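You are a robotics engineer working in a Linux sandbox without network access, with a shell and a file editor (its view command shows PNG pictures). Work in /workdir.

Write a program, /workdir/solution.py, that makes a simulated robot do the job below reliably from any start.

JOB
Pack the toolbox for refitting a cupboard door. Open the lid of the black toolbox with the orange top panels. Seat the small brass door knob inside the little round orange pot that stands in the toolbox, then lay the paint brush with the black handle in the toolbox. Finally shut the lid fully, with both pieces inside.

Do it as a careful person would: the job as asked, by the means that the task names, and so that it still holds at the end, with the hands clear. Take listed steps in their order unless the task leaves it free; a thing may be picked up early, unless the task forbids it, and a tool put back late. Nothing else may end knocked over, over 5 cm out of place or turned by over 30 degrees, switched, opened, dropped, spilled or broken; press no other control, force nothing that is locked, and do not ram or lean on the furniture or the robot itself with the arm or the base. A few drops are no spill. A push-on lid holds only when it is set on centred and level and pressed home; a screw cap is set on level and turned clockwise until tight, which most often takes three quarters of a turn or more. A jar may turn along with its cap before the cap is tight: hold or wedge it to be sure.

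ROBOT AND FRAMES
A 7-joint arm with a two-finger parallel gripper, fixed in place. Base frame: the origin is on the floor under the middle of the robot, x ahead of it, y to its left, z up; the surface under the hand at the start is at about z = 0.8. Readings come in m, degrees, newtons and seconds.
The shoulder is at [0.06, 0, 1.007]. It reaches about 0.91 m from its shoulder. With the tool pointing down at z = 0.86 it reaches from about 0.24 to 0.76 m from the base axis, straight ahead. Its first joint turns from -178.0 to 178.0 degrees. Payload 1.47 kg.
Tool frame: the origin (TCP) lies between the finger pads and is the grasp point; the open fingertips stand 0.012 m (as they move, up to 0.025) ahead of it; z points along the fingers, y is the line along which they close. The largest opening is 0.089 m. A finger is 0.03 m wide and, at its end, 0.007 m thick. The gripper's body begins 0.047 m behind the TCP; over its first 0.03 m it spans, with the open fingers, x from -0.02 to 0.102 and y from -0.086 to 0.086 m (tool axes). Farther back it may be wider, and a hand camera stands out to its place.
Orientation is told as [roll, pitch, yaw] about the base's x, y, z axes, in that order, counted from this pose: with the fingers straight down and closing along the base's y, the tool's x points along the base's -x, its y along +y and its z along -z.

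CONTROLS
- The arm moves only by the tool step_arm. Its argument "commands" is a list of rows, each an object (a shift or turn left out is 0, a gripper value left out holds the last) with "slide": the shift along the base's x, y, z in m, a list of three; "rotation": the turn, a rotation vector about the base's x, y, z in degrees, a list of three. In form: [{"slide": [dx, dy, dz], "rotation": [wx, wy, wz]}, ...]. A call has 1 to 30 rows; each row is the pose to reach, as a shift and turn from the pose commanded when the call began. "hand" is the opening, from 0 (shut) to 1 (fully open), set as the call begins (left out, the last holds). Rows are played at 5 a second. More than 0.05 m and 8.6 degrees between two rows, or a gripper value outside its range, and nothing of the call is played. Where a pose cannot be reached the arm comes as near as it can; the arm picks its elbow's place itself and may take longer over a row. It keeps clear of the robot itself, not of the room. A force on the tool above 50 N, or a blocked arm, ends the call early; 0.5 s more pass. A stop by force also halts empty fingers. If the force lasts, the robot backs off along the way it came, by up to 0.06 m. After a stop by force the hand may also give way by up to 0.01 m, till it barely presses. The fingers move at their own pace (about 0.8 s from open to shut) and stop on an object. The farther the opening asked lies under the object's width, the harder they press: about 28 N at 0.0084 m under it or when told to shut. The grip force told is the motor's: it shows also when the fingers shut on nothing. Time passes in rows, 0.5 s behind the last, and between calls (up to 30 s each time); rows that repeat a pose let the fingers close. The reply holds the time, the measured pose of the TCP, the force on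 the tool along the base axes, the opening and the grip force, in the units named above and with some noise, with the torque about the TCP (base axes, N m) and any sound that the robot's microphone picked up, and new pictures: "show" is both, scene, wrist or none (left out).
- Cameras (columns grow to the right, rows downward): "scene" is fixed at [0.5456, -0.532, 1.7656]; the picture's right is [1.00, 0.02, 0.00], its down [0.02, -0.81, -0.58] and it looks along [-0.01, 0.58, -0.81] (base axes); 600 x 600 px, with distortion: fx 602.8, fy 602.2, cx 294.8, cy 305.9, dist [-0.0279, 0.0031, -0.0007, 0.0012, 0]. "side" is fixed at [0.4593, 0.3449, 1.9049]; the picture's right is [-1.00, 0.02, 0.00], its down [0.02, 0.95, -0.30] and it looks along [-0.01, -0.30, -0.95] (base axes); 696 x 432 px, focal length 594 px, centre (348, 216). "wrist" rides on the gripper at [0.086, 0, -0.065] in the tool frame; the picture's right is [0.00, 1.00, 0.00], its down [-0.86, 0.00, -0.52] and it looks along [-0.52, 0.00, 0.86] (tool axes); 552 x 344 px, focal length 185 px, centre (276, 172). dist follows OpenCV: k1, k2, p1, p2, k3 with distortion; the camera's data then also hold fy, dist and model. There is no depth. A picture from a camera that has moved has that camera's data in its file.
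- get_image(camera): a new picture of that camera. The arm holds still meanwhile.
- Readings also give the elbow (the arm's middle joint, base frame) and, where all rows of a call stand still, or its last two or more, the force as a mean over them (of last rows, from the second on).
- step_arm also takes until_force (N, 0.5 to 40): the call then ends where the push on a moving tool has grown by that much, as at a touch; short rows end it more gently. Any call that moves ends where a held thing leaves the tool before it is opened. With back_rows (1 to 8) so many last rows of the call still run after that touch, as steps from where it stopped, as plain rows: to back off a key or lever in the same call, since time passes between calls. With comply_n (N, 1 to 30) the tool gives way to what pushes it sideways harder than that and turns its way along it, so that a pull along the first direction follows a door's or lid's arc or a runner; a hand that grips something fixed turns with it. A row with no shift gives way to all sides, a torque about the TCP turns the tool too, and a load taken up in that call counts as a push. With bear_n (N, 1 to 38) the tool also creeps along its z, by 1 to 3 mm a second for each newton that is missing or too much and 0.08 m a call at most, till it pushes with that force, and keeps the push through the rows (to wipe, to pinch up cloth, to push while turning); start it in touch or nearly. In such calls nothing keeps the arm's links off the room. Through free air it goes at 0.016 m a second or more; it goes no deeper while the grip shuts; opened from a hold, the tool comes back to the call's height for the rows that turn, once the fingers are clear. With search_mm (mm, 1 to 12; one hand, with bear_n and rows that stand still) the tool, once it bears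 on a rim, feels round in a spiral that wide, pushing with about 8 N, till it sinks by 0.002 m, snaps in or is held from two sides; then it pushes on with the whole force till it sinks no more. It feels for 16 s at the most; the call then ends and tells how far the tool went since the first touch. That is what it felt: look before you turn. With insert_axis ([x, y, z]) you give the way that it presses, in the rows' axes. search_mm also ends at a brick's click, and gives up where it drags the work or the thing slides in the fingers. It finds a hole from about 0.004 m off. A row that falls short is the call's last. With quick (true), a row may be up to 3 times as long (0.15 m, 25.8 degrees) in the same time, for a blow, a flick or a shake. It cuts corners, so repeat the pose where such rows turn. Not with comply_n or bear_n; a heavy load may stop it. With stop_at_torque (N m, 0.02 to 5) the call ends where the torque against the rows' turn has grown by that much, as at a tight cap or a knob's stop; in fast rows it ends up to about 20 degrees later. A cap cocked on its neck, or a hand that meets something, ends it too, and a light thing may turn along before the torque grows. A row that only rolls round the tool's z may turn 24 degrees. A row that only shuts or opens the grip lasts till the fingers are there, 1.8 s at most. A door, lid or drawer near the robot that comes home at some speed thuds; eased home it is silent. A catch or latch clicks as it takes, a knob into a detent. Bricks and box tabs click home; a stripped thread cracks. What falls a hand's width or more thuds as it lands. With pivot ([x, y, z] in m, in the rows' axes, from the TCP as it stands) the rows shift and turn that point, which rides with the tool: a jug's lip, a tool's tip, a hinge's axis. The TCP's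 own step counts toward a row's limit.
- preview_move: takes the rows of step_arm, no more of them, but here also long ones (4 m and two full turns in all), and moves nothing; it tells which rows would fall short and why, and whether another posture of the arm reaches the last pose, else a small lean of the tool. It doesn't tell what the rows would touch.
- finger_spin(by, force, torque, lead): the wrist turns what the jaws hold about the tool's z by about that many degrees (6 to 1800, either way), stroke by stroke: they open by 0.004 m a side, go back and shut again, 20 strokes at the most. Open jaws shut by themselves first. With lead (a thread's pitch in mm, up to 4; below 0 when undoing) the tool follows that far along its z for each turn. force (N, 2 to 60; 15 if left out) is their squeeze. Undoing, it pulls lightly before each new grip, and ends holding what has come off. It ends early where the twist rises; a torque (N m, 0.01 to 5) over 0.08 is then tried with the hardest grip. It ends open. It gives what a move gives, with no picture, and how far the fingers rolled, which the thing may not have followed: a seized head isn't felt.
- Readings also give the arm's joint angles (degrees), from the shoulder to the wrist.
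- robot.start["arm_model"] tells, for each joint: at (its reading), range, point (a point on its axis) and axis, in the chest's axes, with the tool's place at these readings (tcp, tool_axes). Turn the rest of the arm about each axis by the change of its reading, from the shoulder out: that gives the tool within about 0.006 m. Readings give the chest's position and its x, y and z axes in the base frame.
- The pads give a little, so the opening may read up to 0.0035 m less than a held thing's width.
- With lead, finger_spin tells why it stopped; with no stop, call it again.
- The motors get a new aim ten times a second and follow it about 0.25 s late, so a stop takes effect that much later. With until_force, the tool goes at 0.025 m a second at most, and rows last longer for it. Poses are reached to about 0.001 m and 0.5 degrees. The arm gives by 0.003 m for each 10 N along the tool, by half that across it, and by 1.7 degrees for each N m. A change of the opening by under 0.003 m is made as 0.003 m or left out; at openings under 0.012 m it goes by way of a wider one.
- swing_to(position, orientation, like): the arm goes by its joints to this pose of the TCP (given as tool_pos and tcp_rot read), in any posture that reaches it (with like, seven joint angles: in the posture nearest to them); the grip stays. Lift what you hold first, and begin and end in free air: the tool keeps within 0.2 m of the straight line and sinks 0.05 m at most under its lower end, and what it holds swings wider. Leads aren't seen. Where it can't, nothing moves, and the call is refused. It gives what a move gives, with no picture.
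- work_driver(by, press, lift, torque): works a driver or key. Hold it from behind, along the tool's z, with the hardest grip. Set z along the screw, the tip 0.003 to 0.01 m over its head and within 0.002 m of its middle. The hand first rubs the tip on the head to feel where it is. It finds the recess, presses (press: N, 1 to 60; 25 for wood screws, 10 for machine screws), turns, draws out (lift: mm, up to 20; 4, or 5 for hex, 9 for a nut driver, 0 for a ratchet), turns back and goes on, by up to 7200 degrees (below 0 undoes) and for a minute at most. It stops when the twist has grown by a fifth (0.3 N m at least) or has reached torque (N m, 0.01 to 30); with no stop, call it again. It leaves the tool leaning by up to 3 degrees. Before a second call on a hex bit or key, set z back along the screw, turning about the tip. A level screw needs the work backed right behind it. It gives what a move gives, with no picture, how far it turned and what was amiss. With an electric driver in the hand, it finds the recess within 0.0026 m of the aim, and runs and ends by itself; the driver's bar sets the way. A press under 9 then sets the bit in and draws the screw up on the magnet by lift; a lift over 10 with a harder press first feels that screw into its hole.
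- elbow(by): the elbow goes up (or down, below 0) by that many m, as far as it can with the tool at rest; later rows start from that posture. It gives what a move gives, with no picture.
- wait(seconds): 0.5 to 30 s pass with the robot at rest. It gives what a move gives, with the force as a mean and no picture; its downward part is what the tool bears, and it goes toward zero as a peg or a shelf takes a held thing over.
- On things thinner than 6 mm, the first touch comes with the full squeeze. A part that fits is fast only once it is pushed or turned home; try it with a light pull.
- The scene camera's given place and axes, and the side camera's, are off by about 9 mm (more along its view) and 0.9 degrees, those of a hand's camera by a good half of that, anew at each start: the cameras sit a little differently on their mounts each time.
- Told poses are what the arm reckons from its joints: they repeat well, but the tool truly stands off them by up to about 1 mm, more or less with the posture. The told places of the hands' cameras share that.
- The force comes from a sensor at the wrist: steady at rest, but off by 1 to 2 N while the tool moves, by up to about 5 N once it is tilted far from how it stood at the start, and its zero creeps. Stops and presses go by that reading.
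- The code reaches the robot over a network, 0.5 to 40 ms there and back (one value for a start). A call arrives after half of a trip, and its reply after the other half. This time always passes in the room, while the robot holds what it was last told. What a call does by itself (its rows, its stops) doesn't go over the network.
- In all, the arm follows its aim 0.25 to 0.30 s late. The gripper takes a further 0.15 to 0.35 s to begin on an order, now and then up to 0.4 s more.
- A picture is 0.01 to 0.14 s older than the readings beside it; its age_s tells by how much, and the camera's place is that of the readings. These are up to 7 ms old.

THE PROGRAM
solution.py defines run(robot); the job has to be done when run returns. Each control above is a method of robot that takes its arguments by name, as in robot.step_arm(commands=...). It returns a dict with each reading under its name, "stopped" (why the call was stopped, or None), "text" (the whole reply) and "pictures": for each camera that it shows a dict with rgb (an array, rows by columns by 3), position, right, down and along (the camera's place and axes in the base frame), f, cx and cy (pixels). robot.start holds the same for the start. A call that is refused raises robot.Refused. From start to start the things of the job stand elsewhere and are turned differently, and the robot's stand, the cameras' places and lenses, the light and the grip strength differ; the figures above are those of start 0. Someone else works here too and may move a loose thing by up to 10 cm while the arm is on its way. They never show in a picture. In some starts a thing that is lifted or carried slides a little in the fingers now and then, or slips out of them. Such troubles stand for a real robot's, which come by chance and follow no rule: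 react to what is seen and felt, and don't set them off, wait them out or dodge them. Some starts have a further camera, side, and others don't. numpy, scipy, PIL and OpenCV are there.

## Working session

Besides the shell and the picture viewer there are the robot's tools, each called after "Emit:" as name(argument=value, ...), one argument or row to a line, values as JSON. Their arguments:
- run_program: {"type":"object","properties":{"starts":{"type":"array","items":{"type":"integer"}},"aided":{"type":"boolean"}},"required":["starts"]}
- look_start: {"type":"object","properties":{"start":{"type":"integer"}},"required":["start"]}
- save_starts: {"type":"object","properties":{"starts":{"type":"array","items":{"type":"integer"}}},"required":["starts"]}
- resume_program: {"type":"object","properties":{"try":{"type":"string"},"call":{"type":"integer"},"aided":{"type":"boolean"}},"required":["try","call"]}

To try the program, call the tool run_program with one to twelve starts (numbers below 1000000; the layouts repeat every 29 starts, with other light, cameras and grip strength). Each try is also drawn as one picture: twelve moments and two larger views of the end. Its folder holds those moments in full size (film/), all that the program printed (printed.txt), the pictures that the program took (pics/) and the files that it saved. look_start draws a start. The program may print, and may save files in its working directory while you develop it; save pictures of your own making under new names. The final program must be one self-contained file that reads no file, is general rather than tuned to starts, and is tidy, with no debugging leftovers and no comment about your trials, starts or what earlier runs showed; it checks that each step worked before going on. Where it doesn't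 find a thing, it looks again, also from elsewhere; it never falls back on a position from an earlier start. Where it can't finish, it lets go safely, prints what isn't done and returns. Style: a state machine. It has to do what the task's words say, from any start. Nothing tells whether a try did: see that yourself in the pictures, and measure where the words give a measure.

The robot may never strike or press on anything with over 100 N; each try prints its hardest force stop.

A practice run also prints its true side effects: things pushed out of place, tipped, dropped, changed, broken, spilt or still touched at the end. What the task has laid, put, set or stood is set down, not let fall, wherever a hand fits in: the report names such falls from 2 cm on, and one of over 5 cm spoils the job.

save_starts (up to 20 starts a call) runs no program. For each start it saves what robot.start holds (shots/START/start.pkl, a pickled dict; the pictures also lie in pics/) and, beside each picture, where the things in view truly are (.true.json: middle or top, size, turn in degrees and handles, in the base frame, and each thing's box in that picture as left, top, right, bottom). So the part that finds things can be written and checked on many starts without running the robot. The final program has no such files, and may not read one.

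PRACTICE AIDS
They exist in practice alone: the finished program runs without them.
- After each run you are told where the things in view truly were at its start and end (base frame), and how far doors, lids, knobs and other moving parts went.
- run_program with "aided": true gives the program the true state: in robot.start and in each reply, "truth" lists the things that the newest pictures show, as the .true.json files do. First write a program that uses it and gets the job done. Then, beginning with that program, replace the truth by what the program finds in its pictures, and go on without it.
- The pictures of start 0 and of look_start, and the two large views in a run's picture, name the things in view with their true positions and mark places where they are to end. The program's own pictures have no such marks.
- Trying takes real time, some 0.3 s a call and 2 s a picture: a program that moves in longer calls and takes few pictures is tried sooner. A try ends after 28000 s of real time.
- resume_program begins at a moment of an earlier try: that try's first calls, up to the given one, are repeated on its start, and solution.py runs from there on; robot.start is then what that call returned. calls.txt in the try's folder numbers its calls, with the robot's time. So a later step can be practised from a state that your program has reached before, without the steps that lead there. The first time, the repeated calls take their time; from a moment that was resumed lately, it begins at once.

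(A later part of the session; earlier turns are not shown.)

Emit:
run_program(
  starts=[406,407,408,409,410,411,412,413,414,415,416,417],
  aided=false,
)

```text
start 406: the program ran to its end; ended at 303 s after 197 calls; force stops 0; side effects: none; picture: runs/033_start406/film.png
truly, at the start (base frame, m): toolbox lid middle [0.685, -0.025, 0.935], turned to -0.0 degrees (shut 0.0, open 105.0); cupboard knob middle [0.334, 0.272, 0.817], turned 109.0 degrees; paint brush middle [0.455, -0.041, 0.808], turned -88.0 degrees; toolbox middle [0.685, -0.025, 0.857], turned -90.0 degrees
truly, at the end (base frame, m): toolbox lid middle [0.685, -0.026, 0.935], turned to -0.0 degrees (shut 0.0, open 105.0); cupboard knob middle [0.684, -0.154, 0.827], turned -146.0 degrees; paint brush middle [0.739, -0.002, 0.814], turned -90.0 degrees; toolbox middle [0.686, -0.026, 0.857], turned -90.0 degrees; paint brush middle [0.52, -0.051, 0.808], turned -93.0 degrees; paper strip middle [0.493, -0.03, 0.8], its own corners [[0.561, 0.14, 0.8], [0.426, 0.14, 0.8], [0.425, -0.2, 0.8], [0.56, -0.2, 0.8]], 100% lying open; ultrasonic bath start button middle [0.77, 0.313, 0.881], slid to -0.0 (shut 0.0, open 0.004)
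truly, parts that move: toolbox lid turns from 0 (shut) to 105 (open) degrees: -0 at the start, -0 to 105 on the way, -0 at the end; ultrasonic bath start button slides from 0 (shut) to 4 (open) mm: -0 at the start, -0 to -0 on the way, -0 at the end
The toolbox is packed and shut.

start 407: the program ran to its end; ended at 348 s after 218 calls; force stops 0; side effects: none; picture: runs/033_start407/film.png
truly, at the start (base frame, m): toolbox lid middle [0.798, -0.053, 0.935], turned to -0.0 degrees (shut 0.0, open 105.0); cupboard knob middle [0.373, 0.373, 0.817], turned 18.0 degrees; paint brush middle [0.455, -0.041, 0.808], turned -88.0 degrees; toolbox middle [0.798, -0.053, 0.857], turned 90.0 degrees
truly, at the end (base frame, m): toolbox lid middle [0.797, -0.055, 0.935], turned to -0.0 degrees (shut 0.0, open 105.0); cupboard knob middle [0.803, 0.074, 0.827], turned 1.0 degrees; paint brush middle [0.745, -0.031, 0.814], turned -91.0 degrees; toolbox middle [0.797, -0.055, 0.857], turned 89.0 degrees; ultrasonic bath start button middle [0.77, 0.313, 0.881], slid to -0.0 (shut 0.0, open 0.004); paint brush middle [0.52, -0.051, 0.808], turned -93.0 degrees; paper strip middle [0.493, -0.03, 0.8], its own corners [[0.561, 0.14, 0.8], [0.426, 0.14, 0.8], [0.425, -0.2, 0.8], [0.56, -0.2, 0.8]], 100% lying open
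truly, parts that move: toolbox lid turns from 0 (shut) to 105 (open) degrees: -0 at the start, -0 to 105 on the way, -0 at the end; ultrasonic bath start button slides from 0 (shut) to 4 (open) mm: -0 at the start, -0 to -0 on the way, -0 at the end; fuse tester switch turns from 0 (shut) to 56 (open) degrees: -0 at the start, -0 to -0 on the way, -0 at the end
slide_box: the toolbox does not turn
The toolbox is packed and shut.

start 408: the program ran to its end; ended at 454 s after 257 calls; force stops 0; side effects: none; picture: runs/033_start408/film.png
truly, at the start (base frame, m): toolbox lid middle [0.543, -0.103, 0.935], turned to -0.0 degrees (shut 0.0, open 105.0); cupboard knob middle [0.741, 0.47, 0.817], turned -3.0 degrees; paint brush middle [0.459, 0.345, 0.808], turned -178.0 degrees; toolbox middle [0.543, -0.102, 0.857], turned -5.0 degrees
truly, at the end (base frame, m): toolbox lid middle [0.555, -0.107, 0.935], turned to -0.0 degrees (shut 0.0, open 105.0); cupboard knob middle [0.683, -0.078, 0.827], turned -83.0 degrees; paint brush middle [0.503, -0.116, 0.814], turned 159.0 degrees; toolbox middle [0.555, -0.107, 0.857], turned -6.0 degrees
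truly, parts that move: toolbox lid turns from 0 (shut) to 105 (open) degrees: -0 at the start, -0 to 105 on the way, -0 at the end; ultrasonic bath start button slides from 0 (shut) to 4 (open) mm: -0 at the start, -0 to -0 on the way, -0 at the end; fuse tester switch turns from 0 (shut) to 56 (open) degrees: -0 at the start, -0 to -0 on the way, -0 at the end
fetch: the knob slipped out of the fingers
fetch: the knob is not where it was
park: the arm was stopped on its way: the held thing left the tool; the commanded pose is now the measured one
The toolbox is packed and shut.

start 409: the program ran to its end; ended at 260 s after 153 calls; force stops 0; side effects: none; picture: runs/033_start409/film.png
truly, at the start (base frame, m): toolbox lid middle [0.456, -0.179, 0.935], turned to -0.0 degrees (shut 0.0, open 105.0); cupboard knob middle [0.441, -0.715, 0.817], turned 102.0 degrees; back box middle [0.58, -0.163, 0.828], turned -80.0 degrees; paint brush middle [0.697, -0.427, 0.808], turned 47.0 degrees; toolbox middle [0.456, -0.179, 0.857], turned 10.0 degrees
truly, at the end (base frame, m): toolbox lid middle [0.458, -0.178, 0.935], turned to -0.0 degrees (shut 0.0, open 105.0); cupboard knob middle [0.573, -0.168, 0.827], turned 173.0 degrees; paint brush middle [0.424, -0.136, 0.814], turned -177.0 degrees; toolbox middle [0.458, -0.178, 0.857], turned 9.0 degrees; paint brush middle [0.658, -0.374, 0.808], turned 42.0 degrees
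truly, parts that move: toolbox lid turns from 0 (shut) to 105 (open) degrees: -0 at the start, -0 to 105 on the way, -0 at the end; ultrasonic bath start button slides from 0 (shut) to 4 (open) mm: -0 at the start, -0 to -0 on the way, -0 at the end; fuse tester switch turns from 0 (shut) to 56 (open) degrees: -0 at the start, -0 to -0 on the way, -0 at the end
fetch: the fingers did not get hold of the knob
The toolbox is packed and shut.

start 410: the program ran to its end; ended at 201 s after 125 calls; force stops 0; side effects: none; picture: runs/033_start410/film.png
truly, at the start (base frame, m): toolbox lid middle [0.823, -0.092, 0.935], turned to -0.0 degrees (shut 0.0, open 105.0); cupboard knob middle [0.372, 0.298, 0.817], turned -173.0 degrees; paint brush middle [0.455, -0.041, 0.808], turned -88.0 degrees; toolbox middle [0.823, -0.092, 0.857], turned 164.0 degrees; paint kettle middle [0.317, -0.12, 0.843], turned 180.0 degrees
truly, at the end (base frame, m): toolbox lid middle [0.824, -0.091, 0.935], turned to -0.0 degrees (shut 0.0, open 105.0); cupboard knob middle [0.7, -0.053, 0.827], turned -143.0 degrees; paint brush middle [0.864, -0.051, 0.814], turned -9.0 degrees; toolbox middle [0.824, -0.092, 0.857], turned 164.0 degrees; paint brush middle [0.52, -0.051, 0.808], turned -93.0 degrees; ultrasonic bath start button middle [0.77, 0.313, 0.881], slid to -0.0 (shut 0.0, open 0.004); paper strip middle [0.493, -0.03, 0.8], its own corners [[0.561, 0.14, 0.8], [0.426, 0.14, 0.8], [0.425, -0.2, 0.8], [0.56, -0.2, 0.8]], 100% lying open
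truly, parts that move: toolbox lid turns from 0 (shut) to 105 (open) degrees: -0 at the start, -0 to 105 on the way, -0 at the end; ultrasonic bath start button slides from 0 (shut) to 4 (open) mm: -0 at the start, -0 to -0 on the way, -0 at the end; fuse tester switch turns from 0 (shut) to 56 (open) degrees: -0 at the start, -0 to -0 on the way, -0 at the end
The toolbox is packed and shut.

start 411: the program ran to its end; ended at 316 s after 199 calls; force stops 0; side effects: none; picture: runs/033_start411/film.png
truly, at the start (base frame, m): toolbox lid middle [0.72, 0.047, 0.935], turned to -0.0 degrees (shut 0.0, open 105.0); cupboard knob middle [0.281, 0.301, 0.817], turned -49.0 degrees; paint brush middle [0.445, 0.041, 0.808], turned 93.0 degrees; toolbox middle [0.72, 0.047, 0.857], turned 94.0 degrees
truly, at the end (base frame, m): toolbox lid middle [0.72, 0.044, 0.935], turned to -0.0 degrees (shut 0.0, open 105.0); cupboard knob middle [0.721, 0.162, 0.827], turned -78.0 degrees; paint brush middle [0.664, 0.038, 0.814], turned -85.0 degrees; toolbox middle [0.72, 0.044, 0.857], turned 94.0 degrees; paint brush middle [0.521, -0.051, 0.808], turned -93.0 degrees; paper strip middle [0.493, -0.03, 0.8], its own corners [[0.561, 0.14, 0.8], [0.426, 0.14, 0.8], [0.425, -0.2, 0.8], [0.56, -0.2, 0.8]], 100% lying open; ultrasonic bath start button middle [0.77, 0.313, 0.881], slid to -0.0 (shut 0.0, open 0.004)
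truly, parts that move: toolbox lid turns from 0 (shut) to 105 (open) degrees: -0 at the start, -0 to 105 on the way, -0 at the end; ultrasonic bath start button slides from 0 (shut) to 4 (open) mm: -0 at the start, -0 to -0 on the way, -0 at the end; fuse tester switch turns from 0 (shut) to 56 (open) degrees: -0 at the start, -0 to -0 on the way, -0 at the end
fetch: the fingers did not get hold of the knob
The toolbox is packed and shut.

start 412: the program ran to its end; ended at 225 s after 130 calls; force stops 0; side effects: none; picture: runs/033_start412/film.png
truly, at the start (base frame, m): toolbox lid middle [0.357, -0.359, 0.935], turned to -0.0 degrees (shut 0.0, open 105.0); cupboard knob middle [0.799, -0.218, 0.817], turned -53.0 degrees; paint brush middle [0.649, -0.085, 0.808], turned -49.0 degrees; toolbox middle [0.357, -0.359, 0.857], turned -64.0 degrees
truly, at the end (base frame, m): toolbox lid middle [0.354, -0.36, 0.935], turned to -0.0 degrees (shut 0.0, open 105.0); cupboard knob middle [0.412, -0.469, 0.827], turned -136.0 degrees; paint brush middle [0.381, -0.318, 0.814], turned -62.0 degrees; toolbox middle [0.354, -0.36, 0.857], turned -63.0 degrees; ultrasonic bath start button middle [0.631, -0.518, 0.881], slid to -0.0 (shut 0.0, open 0.004); paint brush middle [0.55, -0.085, 0.808], turned 132.0 degrees
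truly, parts that move: toolbox lid turns from 0 (shut) to 105 (open) degrees: -0 at the start, -0 to 105 on the way, -0 at the end; ultrasonic bath start button slides from 0 (shut) to 4 (open) mm: -0 at the start, -0 to -0 on the way, -0 at the end
The toolbox is packed and shut.

start 413: the program ran to its end; ended at 249 s after 151 calls; force stops 0; side effects: none; picture: runs/033_start413/film.png
truly, at the start (base frame, m): toolbox lid middle [0.376, -0.323, 0.935], turned to -0.0 degrees (shut 0.0, open 105.0); cupboard knob middle [0.814, -0.298, 0.817], turned 127.0 degrees; paint brush middle [0.604, -0.045, 0.808], turned 137.0 degrees; toolbox middle [0.377, -0.323, 0.857], turned -98.0 degrees; paint brush middle [0.55, -0.085, 0.808], turned 132.0 degrees
truly, at the end (base frame, m): toolbox lid middle [0.377, -0.323, 0.935], turned to -0.0 degrees (shut 0.0, open 105.0); cupboard knob middle [0.349, -0.435, 0.827], turned 118.0 degrees; paint brush middle [0.434, -0.305, 0.814], turned -98.0 degrees; toolbox middle [0.377, -0.323, 0.857], turned -98.0 degrees; paint brush middle [0.55, -0.085, 0.808], turned 132.0 degrees; paper strip middle [0.585, -0.08, 0.8], its own corners [[0.657, -0.248, 0.8], [0.752, -0.153, 0.8], [0.512, 0.088, 0.8], [0.417, -0.007, 0.8]], 100% lying open; ultrasonic bath start button middle [0.631, -0.518, 0.881], slid to -0.0 (shut 0.0, open 0.004)
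truly, parts that move: toolbox lid turns from 0 (shut) to 105 (open) degrees: -0 at the start, -0 to 105 on the way, -0 at the end; ultrasonic bath start button slides from 0 (shut) to 4 (open) mm: -0 at the start, -0 to -0 on the way, -0 at the end; fuse tester switch turns from 0 (shut) to 56 (open) degrees: -0 at the start, -0 to -0 on the way, -0 at the end
The toolbox is packed and shut.

start 414: the program ran to its end; ended at 268 s after 168 calls; force stops 0; side effects: none; picture: runs/033_start414/film.png
truly, at the start (base frame, m): toolbox lid middle [0.315, -0.351, 0.935], turned to -0.0 degrees (shut 0.0, open 105.0); cupboard knob middle [0.898, -0.183, 0.817], turned -135.0 degrees; paint brush middle [0.606, -0.114, 0.808], turned 132.0 degrees; toolbox middle [0.315, -0.351, 0.857], turned -167.0 degrees; paint brush middle [0.515, -0.12, 0.808], turned 132.0 degrees
truly, at the end (base frame, m): toolbox lid middle [0.314, -0.35, 0.935], turned to -0.0 degrees (shut 0.0, open 105.0); cupboard knob middle [0.209, -0.363, 0.827], turned 78.0 degrees; paint brush middle [0.352, -0.29, 0.814], turned 21.0 degrees; toolbox middle [0.314, -0.35, 0.857], turned -166.0 degrees; paint brush middle [0.515, -0.12, 0.808], turned 132.0 degrees; ultrasonic bath start button middle [0.596, -0.554, 0.881], slid to -0.0 (shut 0.0, open 0.004); paper strip middle [0.549, -0.115, 0.8], its own corners [[0.622, -0.283, 0.8], [0.717, -0.188, 0.8], [0.477, 0.053, 0.8], [0.381, -0.043, 0.8]], 100% lying open
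truly, parts that move: toolbox lid turns from 0 (shut) to 105 (open) degrees: -0 at the start, -0 to 105 on the way, -0 at the end; ultrasonic bath start button slides from 0 (shut) to 4 (open) mm: -0 at the start, -0 to -0 on the way, -0 at the end
The toolbox is packed and shut.

start 415: the program ran to its end; ended at 370 s after 213 calls; force stops 0; side effects: none; picture: runs/033_start415/film.png
truly, at the start (base frame, m): toolbox lid middle [0.821, -0.069, 0.935], turned to -0.0 degrees (shut 0.0, open 105.0); cupboard knob middle [0.298, 0.324, 0.817], turned 88.0 degrees; back box middle [0.921, 0.007, 0.828], turned -50.0 degrees; paint brush middle [0.455, -0.041, 0.808], turned -88.0 degrees; toolbox middle [0.821, -0.068, 0.857], turned 40.0 degrees
truly, at the end (base frame, m): toolbox lid middle [0.821, -0.071, 0.935], turned to -0.0 degrees (shut 0.0, open 105.0); cupboard knob middle [0.919, 0.012, 0.827], turned -55.0 degrees; paint brush middle [0.769, -0.046, 0.814], turned 41.0 degrees; toolbox middle [0.821, -0.071, 0.857], turned 41.0 degrees; paint brush middle [0.52, -0.051, 0.808], turned -93.0 degrees; paper strip middle [0.493, -0.03, 0.8], its own corners [[0.561, 0.14, 0.8], [0.426, 0.14, 0.8], [0.425, -0.2, 0.8], [0.56, -0.2, 0.8]], 100% lying open
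truly, parts that move: toolbox lid turns from 0 (shut) to 105 (open) degrees: -0 at the start, -0 to 105 on the way, -0 at the end; ultrasonic bath start button slides from 0 (shut) to 4 (open) mm: -0 at the start, -0 to -0 on the way, -0 at the end; fuse tester switch turns from 0 (shut) to 56 (open) degrees: -0 at the start, -0 to -0 on the way, -0 at the end
The toolbox is packed and shut.

start 416: the program ran to its end; ended at 236 s after 144 calls; force stops 0; side effects: none; picture: runs/033_start416/film.png
truly, at the start (base frame, m): toolbox lid middle [0.43, 0.33, 0.935], turned to -0.0 degrees (shut 0.0, open 105.0); cupboard knob middle [0.863, -0.028, 0.817], turned -139.0 degrees; paint brush middle [0.805, 0.308, 0.808], turned 94.0 degrees; toolbox middle [0.43, 0.33, 0.857], turned 78.0 degrees; ultrasonic bath plug middle [0.292, -0.12, 0.93], turned 90.0 degrees
truly, at the end (base frame, m): toolbox lid middle [0.431, 0.333, 0.935], turned to -0.0 degrees (shut 0.0, open 105.0); cupboard knob middle [0.468, 0.452, 0.827], turned -21.0 degrees; paint brush middle [0.386, 0.342, 0.814], turned -107.0 degrees; toolbox middle [0.43, 0.333, 0.857], turned 78.0 degrees; ultrasonic bath start button middle [0.48, 0.037, 0.881], slid to -0.0 (shut 0.0, open 0.004); ultrasonic bath middle [0.47, -0.045, 0.855], turned 90.0 degrees
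truly, parts that move: toolbox lid turns from 0 (shut) to 105 (open) degrees: -0 at the start, -0 to 105 on the way, -0 at the end; ultrasonic bath start button slides from 0 (shut) to 4 (open) mm: -0 at the start, -0 to -0 on the way, -0 at the end; fuse tester switch turns from 0 (shut) to 56 (open) degrees: -0 at the start, -0 to -0 on the way, -0 at the end; hot air station switch turns from 0 (shut) to 56 (open) degrees: -0 at the start, -0 to -0 on the way, -0 at the end; hot air station heat dial turns from 0 (shut) to 180 (open) degrees: 0 at the start, 0 to 0 on the way, 0 at the end; tag printer print button slides from 0 (shut) to 4 (open) mm: -0 at the start, -0 to -0 on the way, -0 at the end; tag printer lid turns from 0 (shut) to 100 (open) degrees: -0 at the start, -0 to -0 on the way, -0 at the end
fetch: the brush slipped out of the fingers
The toolbox is packed and shut.

start 417: the program ran to its end; ended at 469 s after 245 calls; force stops 0; side effects: none; picture: runs/033_start417/film.png
truly, at the start (base frame, m): toolbox lid middle [0.455, 0.173, 0.935], turned to -0.0 degrees (shut 0.0, open 105.0); cupboard knob middle [0.914, -0.182, 0.817], turned -31.0 degrees; paint brush middle [0.804, 0.306, 0.808], turned -89.0 degrees; toolbox middle [0.455, 0.173, 0.857], turned 111.0 degrees
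truly, at the end (base frame, m): toolbox lid middle [0.455, 0.173, 0.935], turned to -0.0 degrees (shut 0.0, open 105.0); cupboard knob middle [0.415, 0.29, 0.827], turned -91.0 degrees; paint brush middle [0.519, 0.143, 0.814], turned -62.0 degrees; toolbox middle [0.454, 0.173, 0.857], turned 111.0 degrees; cross screwdriver middle [0.479, 0.108, 0.821], turned 111.0 degrees
truly, parts that move: toolbox lid turns from 0 (shut) to 105 (open) degrees: -0 at the start, -0 to 105 on the way, -0 at the end; ultrasonic bath start button slides from 0 (shut) to 4 (open) mm: -0 at the start, -0 to -0 on the way, -0 at the end; hot air station switch turns from 0 (shut) to 56 (open) degrees: -0 at the start, -0 to -0 on the way, -0 at the end; hot air station heat dial turns from 0 (shut) to 180 (open) degrees: 0 at the start, 0 to 0 on the way, 0 at the end; fuse tester switch turns from 0 (shut) to 56 (open) degrees: -0 at the start, -0 to -0 on the way, -0 at the end
fetch: the brush slipped out of the fingers
fetch: the knob slipped out of the fingers
fetch: the knob slipped out of the fingers
The toolbox is packed and shut.
```

View /workdir/runs/033_start408/film.png

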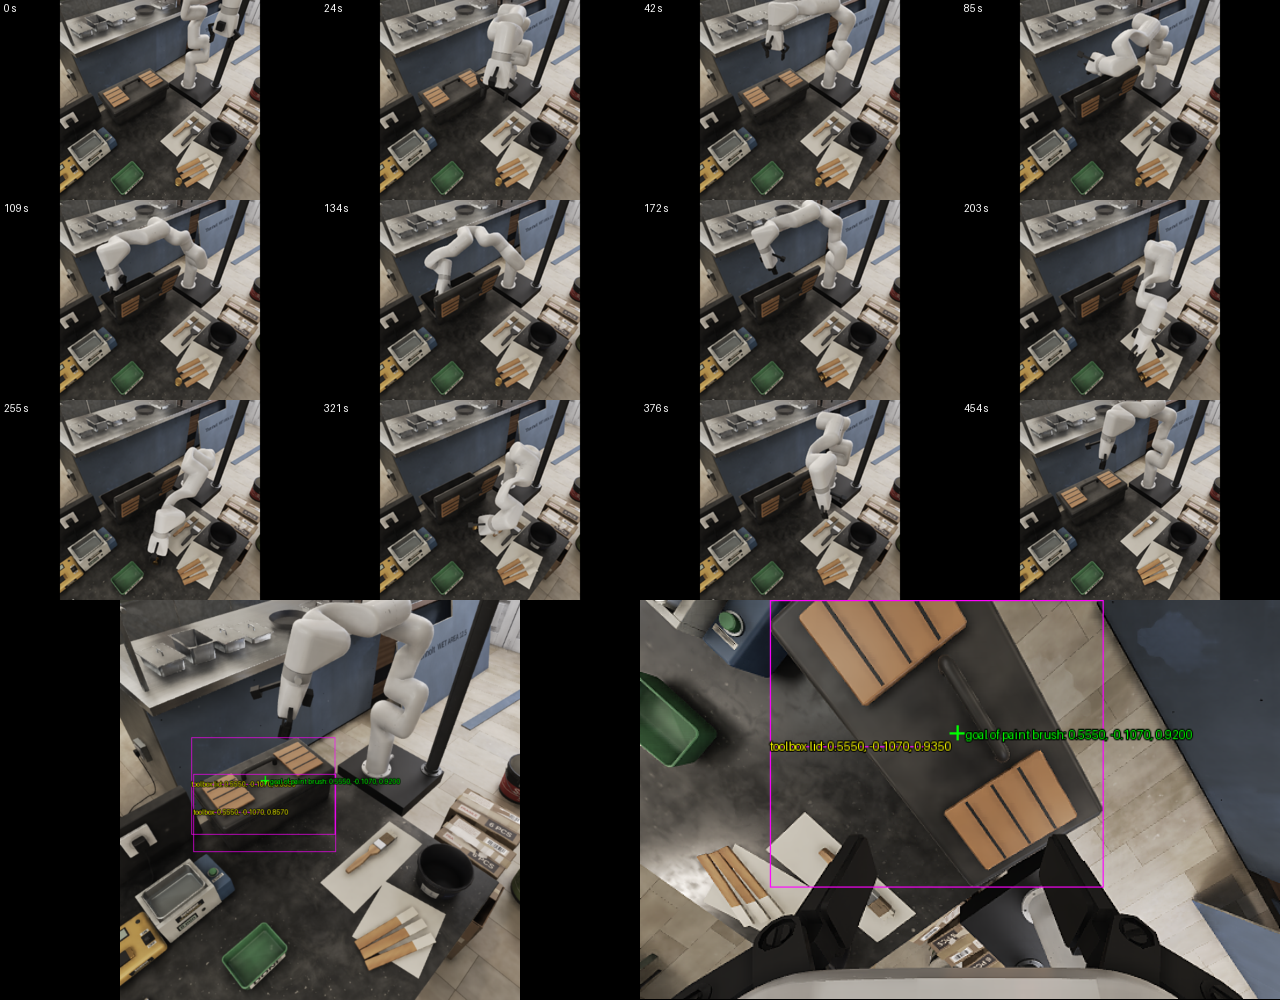

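View /workdir/runs/033_start417/film.png

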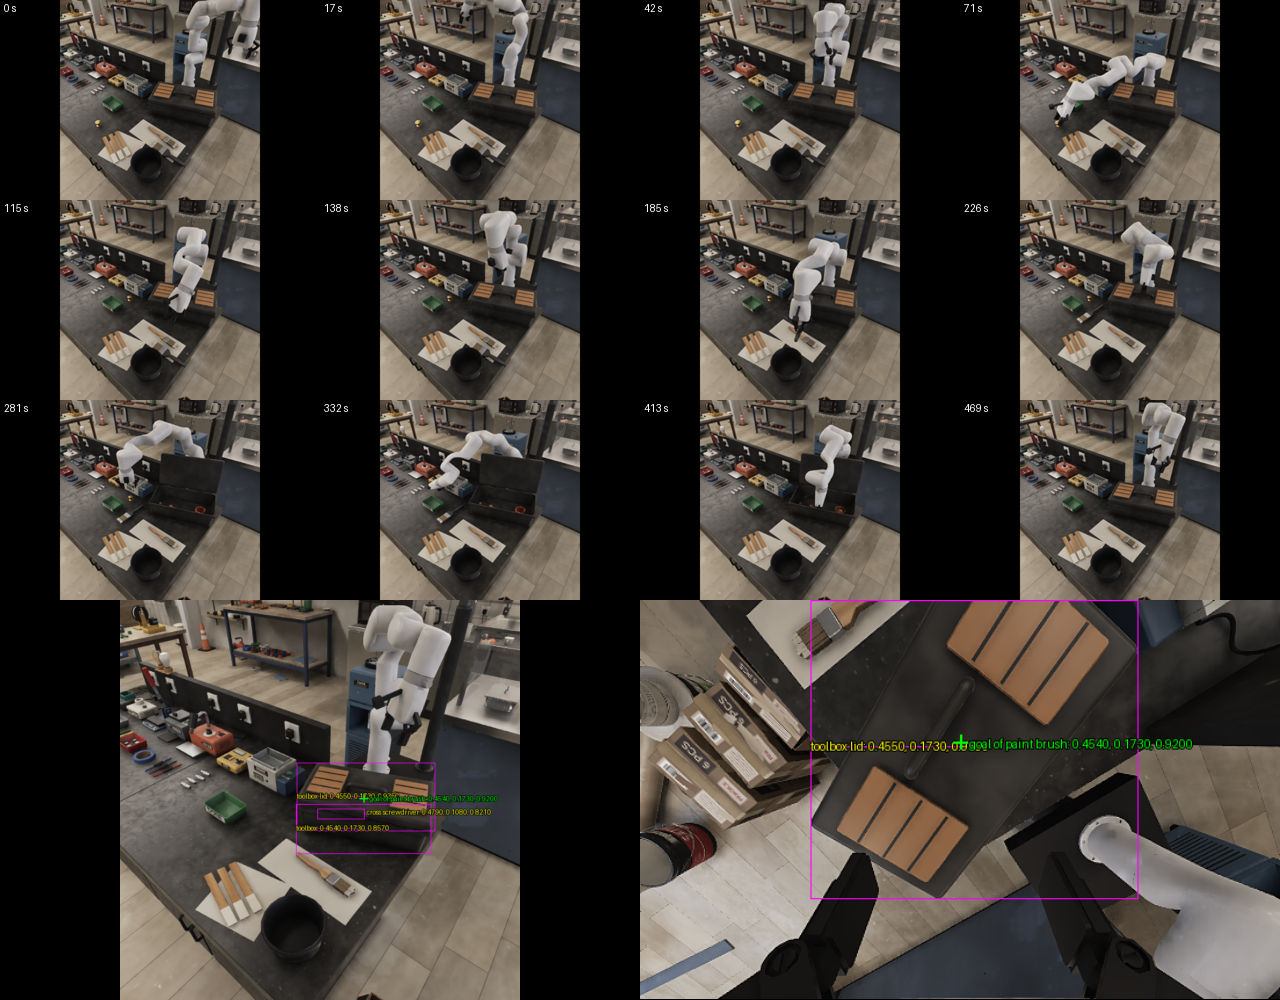

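```bash
ls /workdir/runs/033_start417 /workdir/runs/033_start417/pics | head -90 | tr '\n' ' '; echo; head -5 /workdir/runs/033_start417/calls.txt | cut -c1-300
```

```text
/workdir/runs/033_start417: calls.txt film film.png pics printed.txt solution.py  /workdir/runs/033_start417/pics: 000_scene.json 000_scene.png 000_side.json 000_side.png 000_wrist.json 000_wrist.png 003_wrist.json 003_wrist.png 006_wrist.json 006_wrist.png 008_wrist.json 008_wrist.png 010_wrist.json 010_wrist.png 012_wrist.json 012_wrist.png 016_wrist.json 016_wrist.png 019_wrist.json 019_wrist.png 023_wrist.json 023_wrist.png 025_wrist.json 025_wrist.png 027_wrist.json 027_wrist.png 030_wrist.json 030_wrist.png 032_wrist.json 032_wrist.png 034_wrist.json 034_wrist.png 036_wrist.json 036_wrist.png 039_wrist.json 039_wrist.png 041_wrist.json 041_wrist.png 043_wrist.json 043_wrist.png 045_wrist.json 045_wrist.png 048_wrist.json 048_wrist.png 052_wrist.json 052_wrist.png 054_wrist.json 054_wrist.png 058_wrist.json 058_wrist.png 062_wrist.json 062_wrist.png 082_wrist.json 082_wrist.png 086_wrist.json 086_wrist.png 097_wrist.json 097_wrist.png 099_wrist.json 099_wrist.png 103_wrist.json 103_wrist.png 105_wrist.json 105_wrist.png 108_wrist.json 108_wrist.png 111_wrist.json 111_wrist.png 133_wrist.json 133_wrist.png 141_wrist.json 141_wrist.png 149_wrist.json 149_wrist.png 151_wrist.json 151_wrist.png 154_wrist.json 154_wrist.png 157_wrist.json 157_wrist.png 165_wrist.json 
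1 2.2 s swing_to
2 4.1 s swing_to
3 4.1 s get_image
4 5.5 s swing_to
5 5.5 s get_image
```

Emit:
run_program(
  starts=[418,419,420,421,422,423,424,425,426,427,428,429],
  aided=false,
)

```text
start 418: the program ran to its end; ended at 305 s after 197 calls; force stops 0; side effects: none; picture: runs/034_start418/film.png
truly, at the start (base frame, m): toolbox lid middle [0.731, -0.072, 0.935], turned to -0.0 degrees (shut 0.0, open 105.0); cupboard knob middle [0.404, 0.161, 0.817], turned -138.0 degrees; paint brush middle [0.446, -0.179, 0.808], turned -87.0 degrees; toolbox middle [0.731, -0.072, 0.857], turned 100.0 degrees
truly, at the end (base frame, m): toolbox lid middle [0.73, -0.074, 0.935], turned to -0.0 degrees (shut 0.0, open 105.0); cupboard knob middle [0.719, 0.05, 0.827], turned -145.0 degrees; paint brush middle [0.67, -0.061, 0.814], turned -79.0 degrees; toolbox middle [0.729, -0.074, 0.857], turned 100.0 degrees; ultrasonic bath start button middle [0.77, 0.213, 0.881], slid to -0.0 (shut 0.0, open 0.004); paint brush middle [0.524, -0.153, 0.808], turned -95.0 degrees; paper strip middle [0.497, -0.132, 0.8], its own corners [[0.569, 0.036, 0.8], [0.434, 0.04, 0.8], [0.425, -0.3, 0.8], [0.559, -0.303, 0.8]], 100% lying open
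truly, parts that move: toolbox lid turns from 0 (shut) to 105 (open) degrees: -0 at the start, -0 to 105 on the way, -0 at the end; ultrasonic bath start button slides from 0 (shut) to 4 (open) mm: -0 at the start, -0 to -0 on the way, -0 at the end; fuse tester switch turns from 0 (shut) to 56 (open) degrees: -0 at the start, -0 to -0 on the way, -0 at the end
fetch: the fingers did not get hold of the knob
The toolbox is packed and shut.

start 419: the program ran to its end; ended at 256 s after 146 calls; force stops 0; side effects: none; picture: runs/034_start419/film.png
truly, at the start (base frame, m): toolbox lid middle [0.456, -0.256, 0.935], turned to -0.0 degrees (shut 0.0, open 105.0); cupboard knob middle [0.838, -0.188, 0.817], turned 172.0 degrees; paint brush middle [0.687, 0.033, 0.808], turned -41.0 degrees; toolbox middle [0.456, -0.255, 0.857], turned -68.0 degrees
truly, at the end (base frame, m): toolbox lid middle [0.455, -0.255, 0.935], turned to -0.0 degrees (shut 0.0, open 105.0); cupboard knob middle [0.498, -0.374, 0.827], turned -130.0 degrees; paint brush middle [0.49, -0.213, 0.814], turned 105.0 degrees; toolbox middle [0.456, -0.255, 0.857], turned -68.0 degrees; paint brush middle [0.657, -0.049, 0.808], turned 132.0 degrees
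truly, parts that move: toolbox lid turns from 0 (shut) to 105 (open) degrees: -0 at the start, -0 to 105 on the way, -0 at the end; ultrasonic bath start button slides from 0 (shut) to 4 (open) mm: -0 at the start, -0 to -0 on the way, -0 at the end
The toolbox is packed and shut.

start 420: the program ran to its end; ended at 243 s after 150 calls; force stops 0; side effects: none; picture: runs/034_start420/film.png
truly, at the start (base frame, m): toolbox lid middle [0.6, -0.021, 0.935], turned to -0.0 degrees (shut 0.0, open 105.0); cupboard knob middle [0.62, -0.629, 0.817], turned 161.0 degrees; back box middle [0.725, -0.017, 0.828], turned -86.0 degrees; paint brush middle [0.839, -0.286, 0.808], turned 47.0 degrees; toolbox middle [0.6, -0.021, 0.857], turned 4.0 degrees; ultrasonic bath plug middle [0.122, -0.291, 0.93], turned 45.0 degrees; ultrasonic bath start button middle [0.366, -0.313, 0.881], slid to -0.0 (shut 0.0, open 0.004); ultrasonic bath middle [0.301, -0.364, 0.855], turned 45.0 degrees
truly, at the end (base frame, m): toolbox lid middle [0.6, -0.021, 0.935], turned to -0.0 degrees (shut 0.0, open 105.0); cupboard knob middle [0.719, -0.03, 0.827], turned -56.0 degrees; paint brush middle [0.622, 0.029, 0.814], turned 12.0 degrees; toolbox middle [0.6, -0.021, 0.857], turned 4.0 degrees
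truly, parts that move: toolbox lid turns from 0 (shut) to 105 (open) degrees: -0 at the start, -0 to 105 on the way, -0 at the end; ultrasonic bath start button slides from 0 (shut) to 4 (open) mm: -0 at the start, -0 to -0 on the way, -0 at the end; fuse tester switch turns from 0 (shut) to 56 (open) degrees: -0 at the start, -0 to -0 on the way, -0 at the end; hot air station switch turns from 0 (shut) to 56 (open) degrees: -0 at the start, -0 to -0 on the way, -0 at the end; hot air station heat dial turns from 0 (shut) to 180 (open) degrees: 0 at the start, 0 to 0 on the way, 0 at the end
fetch: the fingers did not get hold of the knob
The toolbox is packed and shut.

start 421: the program ran to its end; ended at 216 s after 129 calls; force stops 0; side effects: none; picture: runs/034_start421/film.png
truly, at the start (base frame, m): toolbox lid middle [0.364, -0.314, 0.935], turned to -0.0 degrees (shut 0.0, open 105.0); cupboard knob middle [0.787, -0.238, 0.817], turned -3.0 degrees; paint brush middle [0.569, -0.08, 0.808], turned 137.0 degrees; toolbox middle [0.364, -0.315, 0.857], turned 162.0 degrees
truly, at the end (base frame, m): toolbox lid middle [0.364, -0.315, 0.935], turned to -0.0 degrees (shut 0.0, open 105.0); cupboard knob middle [0.243, -0.271, 0.827], turned -144.0 degrees; paint brush middle [0.425, -0.285, 0.814], turned -11.0 degrees; toolbox middle [0.364, -0.315, 0.857], turned 162.0 degrees; paint brush middle [0.515, -0.12, 0.808], turned 132.0 degrees
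truly, parts that move: toolbox lid turns from 0 (shut) to 105 (open) degrees: -0 at the start, -0 to 105 on the way, -0 at the end; ultrasonic bath start button slides from 0 (shut) to 4 (open) mm: -0 at the start, -0 to -0 on the way, -0 at the end
The toolbox is packed and shut.

start 422: the program ran to its end; ended at 216 s after 135 calls; force stops 0; side effects: none; picture: runs/034_start422/film.png
truly, at the start (base frame, m): toolbox lid middle [0.323, -0.391, 0.935], turned to -0.0 degrees (shut 0.0, open 105.0); cupboard knob middle [0.887, -0.214, 0.817], turned -166.0 degrees; paint brush middle [0.569, -0.08, 0.808], turned 137.0 degrees; toolbox middle [0.323, -0.391, 0.857], turned -86.0 degrees; paint brush middle [0.515, -0.12, 0.808], turned 132.0 degrees
truly, at the end (base frame, m): toolbox lid middle [0.323, -0.391, 0.935], turned to -0.0 degrees (shut 0.0, open 105.0); cupboard knob middle [0.335, -0.504, 0.827], turned 96.0 degrees; paint brush middle [0.369, -0.338, 0.814], turned 87.0 degrees; toolbox middle [0.324, -0.391, 0.857], turned -86.0 degrees; paint brush middle [0.515, -0.12, 0.808], turned 132.0 degrees; ultrasonic bath start button middle [0.596, -0.554, 0.881], slid to -0.0 (shut 0.0, open 0.004)
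truly, parts that move: toolbox lid turns from 0 (shut) to 105 (open) degrees: -0 at the start, -0 to 105 on the way, -0 at the end; ultrasonic bath start button slides from 0 (shut) to 4 (open) mm: -0 at the start, -0 to -0 on the way, -0 at the end
The toolbox is packed and shut.

start 423: the program ran to its end; ended at 278 s after 173 calls; force stops 0; side effects: none; picture: runs/034_start423/film.png
truly, at the start (base frame, m): toolbox lid middle [0.495, 0.003, 0.935], turned to -0.0 degrees (shut 0.0, open 105.0); cupboard knob middle [0.814, 0.458, 0.817], turned 165.0 degrees; paint brush middle [0.459, 0.345, 0.808], turned -178.0 degrees; toolbox middle [0.495, 0.003, 0.857], turned -97.0 degrees
truly, at the end (base frame, m): toolbox lid middle [0.495, 0.002, 0.935], turned to -0.0 degrees (shut 0.0, open 105.0); cupboard knob middle [0.473, -0.109, 0.827], turned 42.0 degrees; paint brush middle [0.542, 0.019, 0.814], turned 75.0 degrees; toolbox middle [0.495, 0.002, 0.857], turned -98.0 degrees
truly, parts that move: toolbox lid turns from 0 (shut) to 105 (open) degrees: -0 at the start, -0 to 105 on the way, -0 at the end; ultrasonic bath start button slides from 0 (shut) to 4 (open) mm: -0 at the start, -0 to -0 on the way, -0 at the end; fuse tester switch turns from 0 (shut) to 56 (open) degrees: -0 at the start, -0 to -0 on the way, -0 at the end
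The toolbox is packed and shut.

start 424: the program ran to its end; ended at 481 s after 259 calls; force stops 0; side effects: none; picture: runs/034_start424/film.png
truly, at the start (base frame, m): toolbox lid middle [0.438, 0.185, 0.935], turned to -0.0 degrees (shut 0.0, open 105.0); cupboard knob middle [0.815, -0.212, 0.817], turned -126.0 degrees; paint brush middle [0.795, 0.191, 0.808], turned 92.0 degrees; toolbox middle [0.438, 0.185, 0.857], turned 126.0 degrees
truly, at the end (base frame, m): toolbox lid middle [0.438, 0.185, 0.935], turned to -0.0 degrees (shut 0.0, open 105.0); cupboard knob middle [0.361, 0.295, 0.827], turned -78.0 degrees; paint brush middle [0.49, 0.192, 0.814], turned -47.0 degrees; toolbox middle [0.438, 0.185, 0.857], turned 126.0 degrees
truly, parts that move: toolbox lid turns from 0 (shut) to 105 (open) degrees: -0 at the start, -0 to 105 on the way, -0 at the end; ultrasonic bath start button slides from 0 (shut) to 4 (open) mm: -0 at the start, -0 to -0 on the way, -0 at the end; hot air station switch turns from 0 (shut) to 56 (open) degrees: -0 at the start, -0 to -0 on the way, -0 at the end; hot air station heat dial turns from 0 (shut) to 180 (open) degrees: 0 at the start, 0 to 0 on the way, 0 at the end; fuse tester switch turns from 0 (shut) to 56 (open) degrees: -0 at the start, -0 to -0 on the way, -0 at the end
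stow: the arm was stopped on its way: the held thing left the tool; the commanded pose is now the measured one
fetch: the fingers did not get hold of the knob
fetch: the knob slipped out of the fingers
The toolbox is packed and shut.

start 425: the program ran to its end; ended at 277 s after 152 calls; force stops 0; side effects: none; picture: runs/034_start425/film.png
truly, at the start (base frame, m): toolbox lid middle [0.513, 0.119, 0.935], turned to -0.0 degrees (shut 0.0, open 105.0); cupboard knob middle [0.819, -0.157, 0.817], turned -163.0 degrees; paint brush middle [0.799, 0.287, 0.808], turned -85.0 degrees; toolbox middle [0.513, 0.119, 0.857], turned 84.0 degrees
truly, at the end (base frame, m): toolbox lid middle [0.513, 0.119, 0.935], turned to -0.0 degrees (shut 0.0, open 105.0); cupboard knob middle [0.538, 0.238, 0.827], turned -25.0 degrees; paint brush middle [0.459, 0.102, 0.814], turned 84.0 degrees; toolbox middle [0.513, 0.119, 0.857], turned 84.0 degrees; ultrasonic bath start button middle [0.48, -0.163, 0.881], slid to -0.0 (shut 0.0, open 0.004); ultrasonic bath middle [0.47, -0.245, 0.855], turned 90.0 degrees; paint brush middle [0.73, 0.201, 0.808], turned 87.0 degrees
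truly, parts that move: toolbox lid turns from 0 (shut) to 105 (open) degrees: -0 at the start, -0 to 105 on the way, -0 at the end; ultrasonic bath start button slides from 0 (shut) to 4 (open) mm: -0 at the start, -0 to -0 on the way, -0 at the end; hot air station switch turns from 0 (shut) to 56 (open) degrees: -0 at the start, -0 to -0 on the way, -0 at the end; hot air station heat dial turns from 0 (shut) to 180 (open) degrees: 0 at the start, 0 to 0 on the way, 0 at the end; fuse tester switch turns from 0 (shut) to 56 (open) degrees: -0 at the start, -0 to -0 on the way, -0 at the end
The toolbox is packed and shut.

start 426: the program ran to its end; ended at 215 s after 128 calls; force stops 0; side effects: none; picture: runs/034_start426/film.png
truly, at the start (base frame, m): toolbox lid middle [0.321, -0.356, 0.935], turned to -0.0 degrees (shut 0.0, open 105.0); cupboard knob middle [0.894, -0.178, 0.817], turned -130.0 degrees; paint brush middle [0.569, -0.08, 0.808], turned 137.0 degrees; toolbox middle [0.32, -0.356, 0.857], turned 119.0 degrees
truly, at the end (base frame, m): toolbox lid middle [0.32, -0.356, 0.935], turned to -0.0 degrees (shut 0.0, open 105.0); cupboard knob middle [0.265, -0.23, 0.827], turned 137.0 degrees; paint brush middle [0.386, -0.378, 0.814], turned -54.0 degrees; toolbox middle [0.32, -0.356, 0.857], turned 119.0 degrees; paint brush middle [0.516, -0.119, 0.808], turned 133.0 degrees; paper strip middle [0.551, -0.114, 0.8], its own corners [[0.626, -0.281, 0.8], [0.72, -0.184, 0.8], [0.475, 0.053, 0.8], [0.382, -0.044, 0.8]], 100% lying open
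truly, parts that move: toolbox lid turns from 0 (shut) to 105 (open) degrees: -0 at the start, -0 to 105 on the way, -0 at the end; ultrasonic bath start button slides from 0 (shut) to 4 (open) mm: -0 at the start, -0 to -0 on the way, -0 at the end
The toolbox is packed and shut.

start 427: the program ran to its end; ended at 327 s after 222 calls; force stops 0; side effects: none; picture: runs/034_start427/film.png
truly, at the start (base frame, m): toolbox lid middle [0.754, -0.003, 0.935], turned to -0.0 degrees (shut 0.0, open 105.0); cupboard knob middle [0.269, 0.261, 0.817], turned -33.0 degrees; paint brush middle [0.446, 0.044, 0.808], turned 96.0 degrees; toolbox middle [0.754, -0.003, 0.857], turned -103.0 degrees
truly, at the end (base frame, m): toolbox lid middle [0.753, -0.001, 0.935], turned to -0.0 degrees (shut 0.0, open 105.0); cupboard knob middle [0.724, -0.124, 0.827], turned -104.0 degrees; paint brush middle [0.711, 0.036, 0.814], turned 85.0 degrees; toolbox middle [0.753, -0.001, 0.857], turned -101.0 degrees; paint brush middle [0.52, -0.051, 0.808], turned -93.0 degrees; paper strip middle [0.493, -0.03, 0.8], its own corners [[0.561, 0.14, 0.8], [0.426, 0.14, 0.8], [0.425, -0.2, 0.8], [0.56, -0.2, 0.8]], 100% lying open; ultrasonic bath start button middle [0.77, 0.313, 0.881], slid to -0.0 (shut 0.0, open 0.004)
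truly, parts that move: toolbox lid turns from 0 (shut) to 105 (open) degrees: -0 at the start, -0 to 105 on the way, -0 at the end; ultrasonic bath start button slides from 0 (shut) to 4 (open) mm: -0 at the start, -0 to -0 on the way, -0 at the end
return_box: the toolbox does not turn
return_box: the toolbox does not turn
The toolbox is packed and shut.

start 428: the program ran to its end; ended at 250 s after 148 calls; force stops 0; side effects: none; picture: runs/034_start428/film.png
truly, at the start (base frame, m): toolbox lid middle [0.334, -0.263, 0.935], turned to -0.0 degrees (shut 0.0, open 105.0); cupboard knob middle [0.944, -0.12, 0.817], turned -64.0 degrees; paint brush middle [0.604, -0.045, 0.808], turned 137.0 degrees; toolbox middle [0.334, -0.264, 0.857], turned 176.0 degrees
truly, at the end (base frame, m): toolbox lid middle [0.334, -0.263, 0.935], turned to -0.0 degrees (shut 0.0, open 105.0); cupboard knob middle [0.217, -0.248, 0.827], turned 138.0 degrees; paint brush middle [0.357, -0.312, 0.814], turned -11.0 degrees; toolbox middle [0.334, -0.264, 0.857], turned 176.0 degrees
truly, parts that move: toolbox lid turns from 0 (shut) to 105 (open) degrees: -0 at the start, -0 to 105 on the way, -0 at the end; ultrasonic bath start button slides from 0 (shut) to 4 (open) mm: -0 at the start, -0 to -0 on the way, -0 at the end; fourth black table door turns from 0 (shut) to 110 (open) degrees: 0 at the start, 0 to 0 on the way, 0 at the end
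fetch: the brush slipped out of the fingers
The toolbox is packed and shut.

start 429: the program ran to its end; ended at 545 s after 347 calls; force stops 0; side effects: none; picture: runs/034_start429/film.png
truly, at the start (base frame, m): toolbox lid middle [0.45, 0.17, 0.935], turned to -0.0 degrees (shut 0.0, open 105.0); cupboard knob middle [0.84, -0.208, 0.817], turned 32.0 degrees; paint brush middle [0.795, 0.191, 0.808], turned 92.0 degrees; toolbox middle [0.45, 0.17, 0.857], turned -45.0 degrees; ultrasonic bath plug middle [0.292, -0.32, 0.93], turned 90.0 degrees; ultrasonic bath start button middle [0.48, -0.163, 0.881], slid to -0.0 (shut 0.0, open 0.004); ultrasonic bath middle [0.47, -0.245, 0.855], turned 90.0 degrees; ultrasonic bath cord middle [0.343, -0.308, 0.827]
truly, at the end (base frame, m): toolbox lid middle [0.45, 0.171, 0.935], turned to -0.0 degrees (shut 0.0, open 105.0); cupboard knob middle [0.824, -0.234, 0.815], turned 81.0 degrees; paint brush middle [0.466, 0.225, 0.814], turned 128.0 degrees; toolbox middle [0.45, 0.171, 0.857], turned -44.0 degrees; ultrasonic bath start button middle [0.48, -0.163, 0.881], slid to -0.0 (shut 0.0, open 0.004)
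truly, parts that move: toolbox lid turns from 0 (shut) to 105 (open) degrees: -0 at the start, -0 to 105 on the way, -0 at the end; ultrasonic bath start button slides from 0 (shut) to 4 (open) mm: -0 at the start, -0 to -0 on the way, -0 at the end; fuse tester switch turns from 0 (shut) to 56 (open) degrees: -0 at the start, -0 to -0 on the way, -0 at the end; hot air station switch turns from 0 (shut) to 56 (open) degrees: -0 at the start, -0 to -0 on the way, -0 at the end; hot air station heat dial turns from 0 (shut) to 180 (open) degrees: 0 at the start, 0 to 0 on the way, 0 at the end
fetch: the knob slipped out of the fingers
fetch: the fingers did not get hold of the knob
fetch: the fingers did not get hold of the knob
fetch: the fingers did not get hold of the knob
fetch: the fingers did not get hold of the knob
fetch: the fingers did not get hold of the knob
fetch: the fingers did not get hold of the knob
fetch: the fingers did not get hold of the knob
fetch: the fingers did not get hold of the knob
Not done: the knob is not packed.
```

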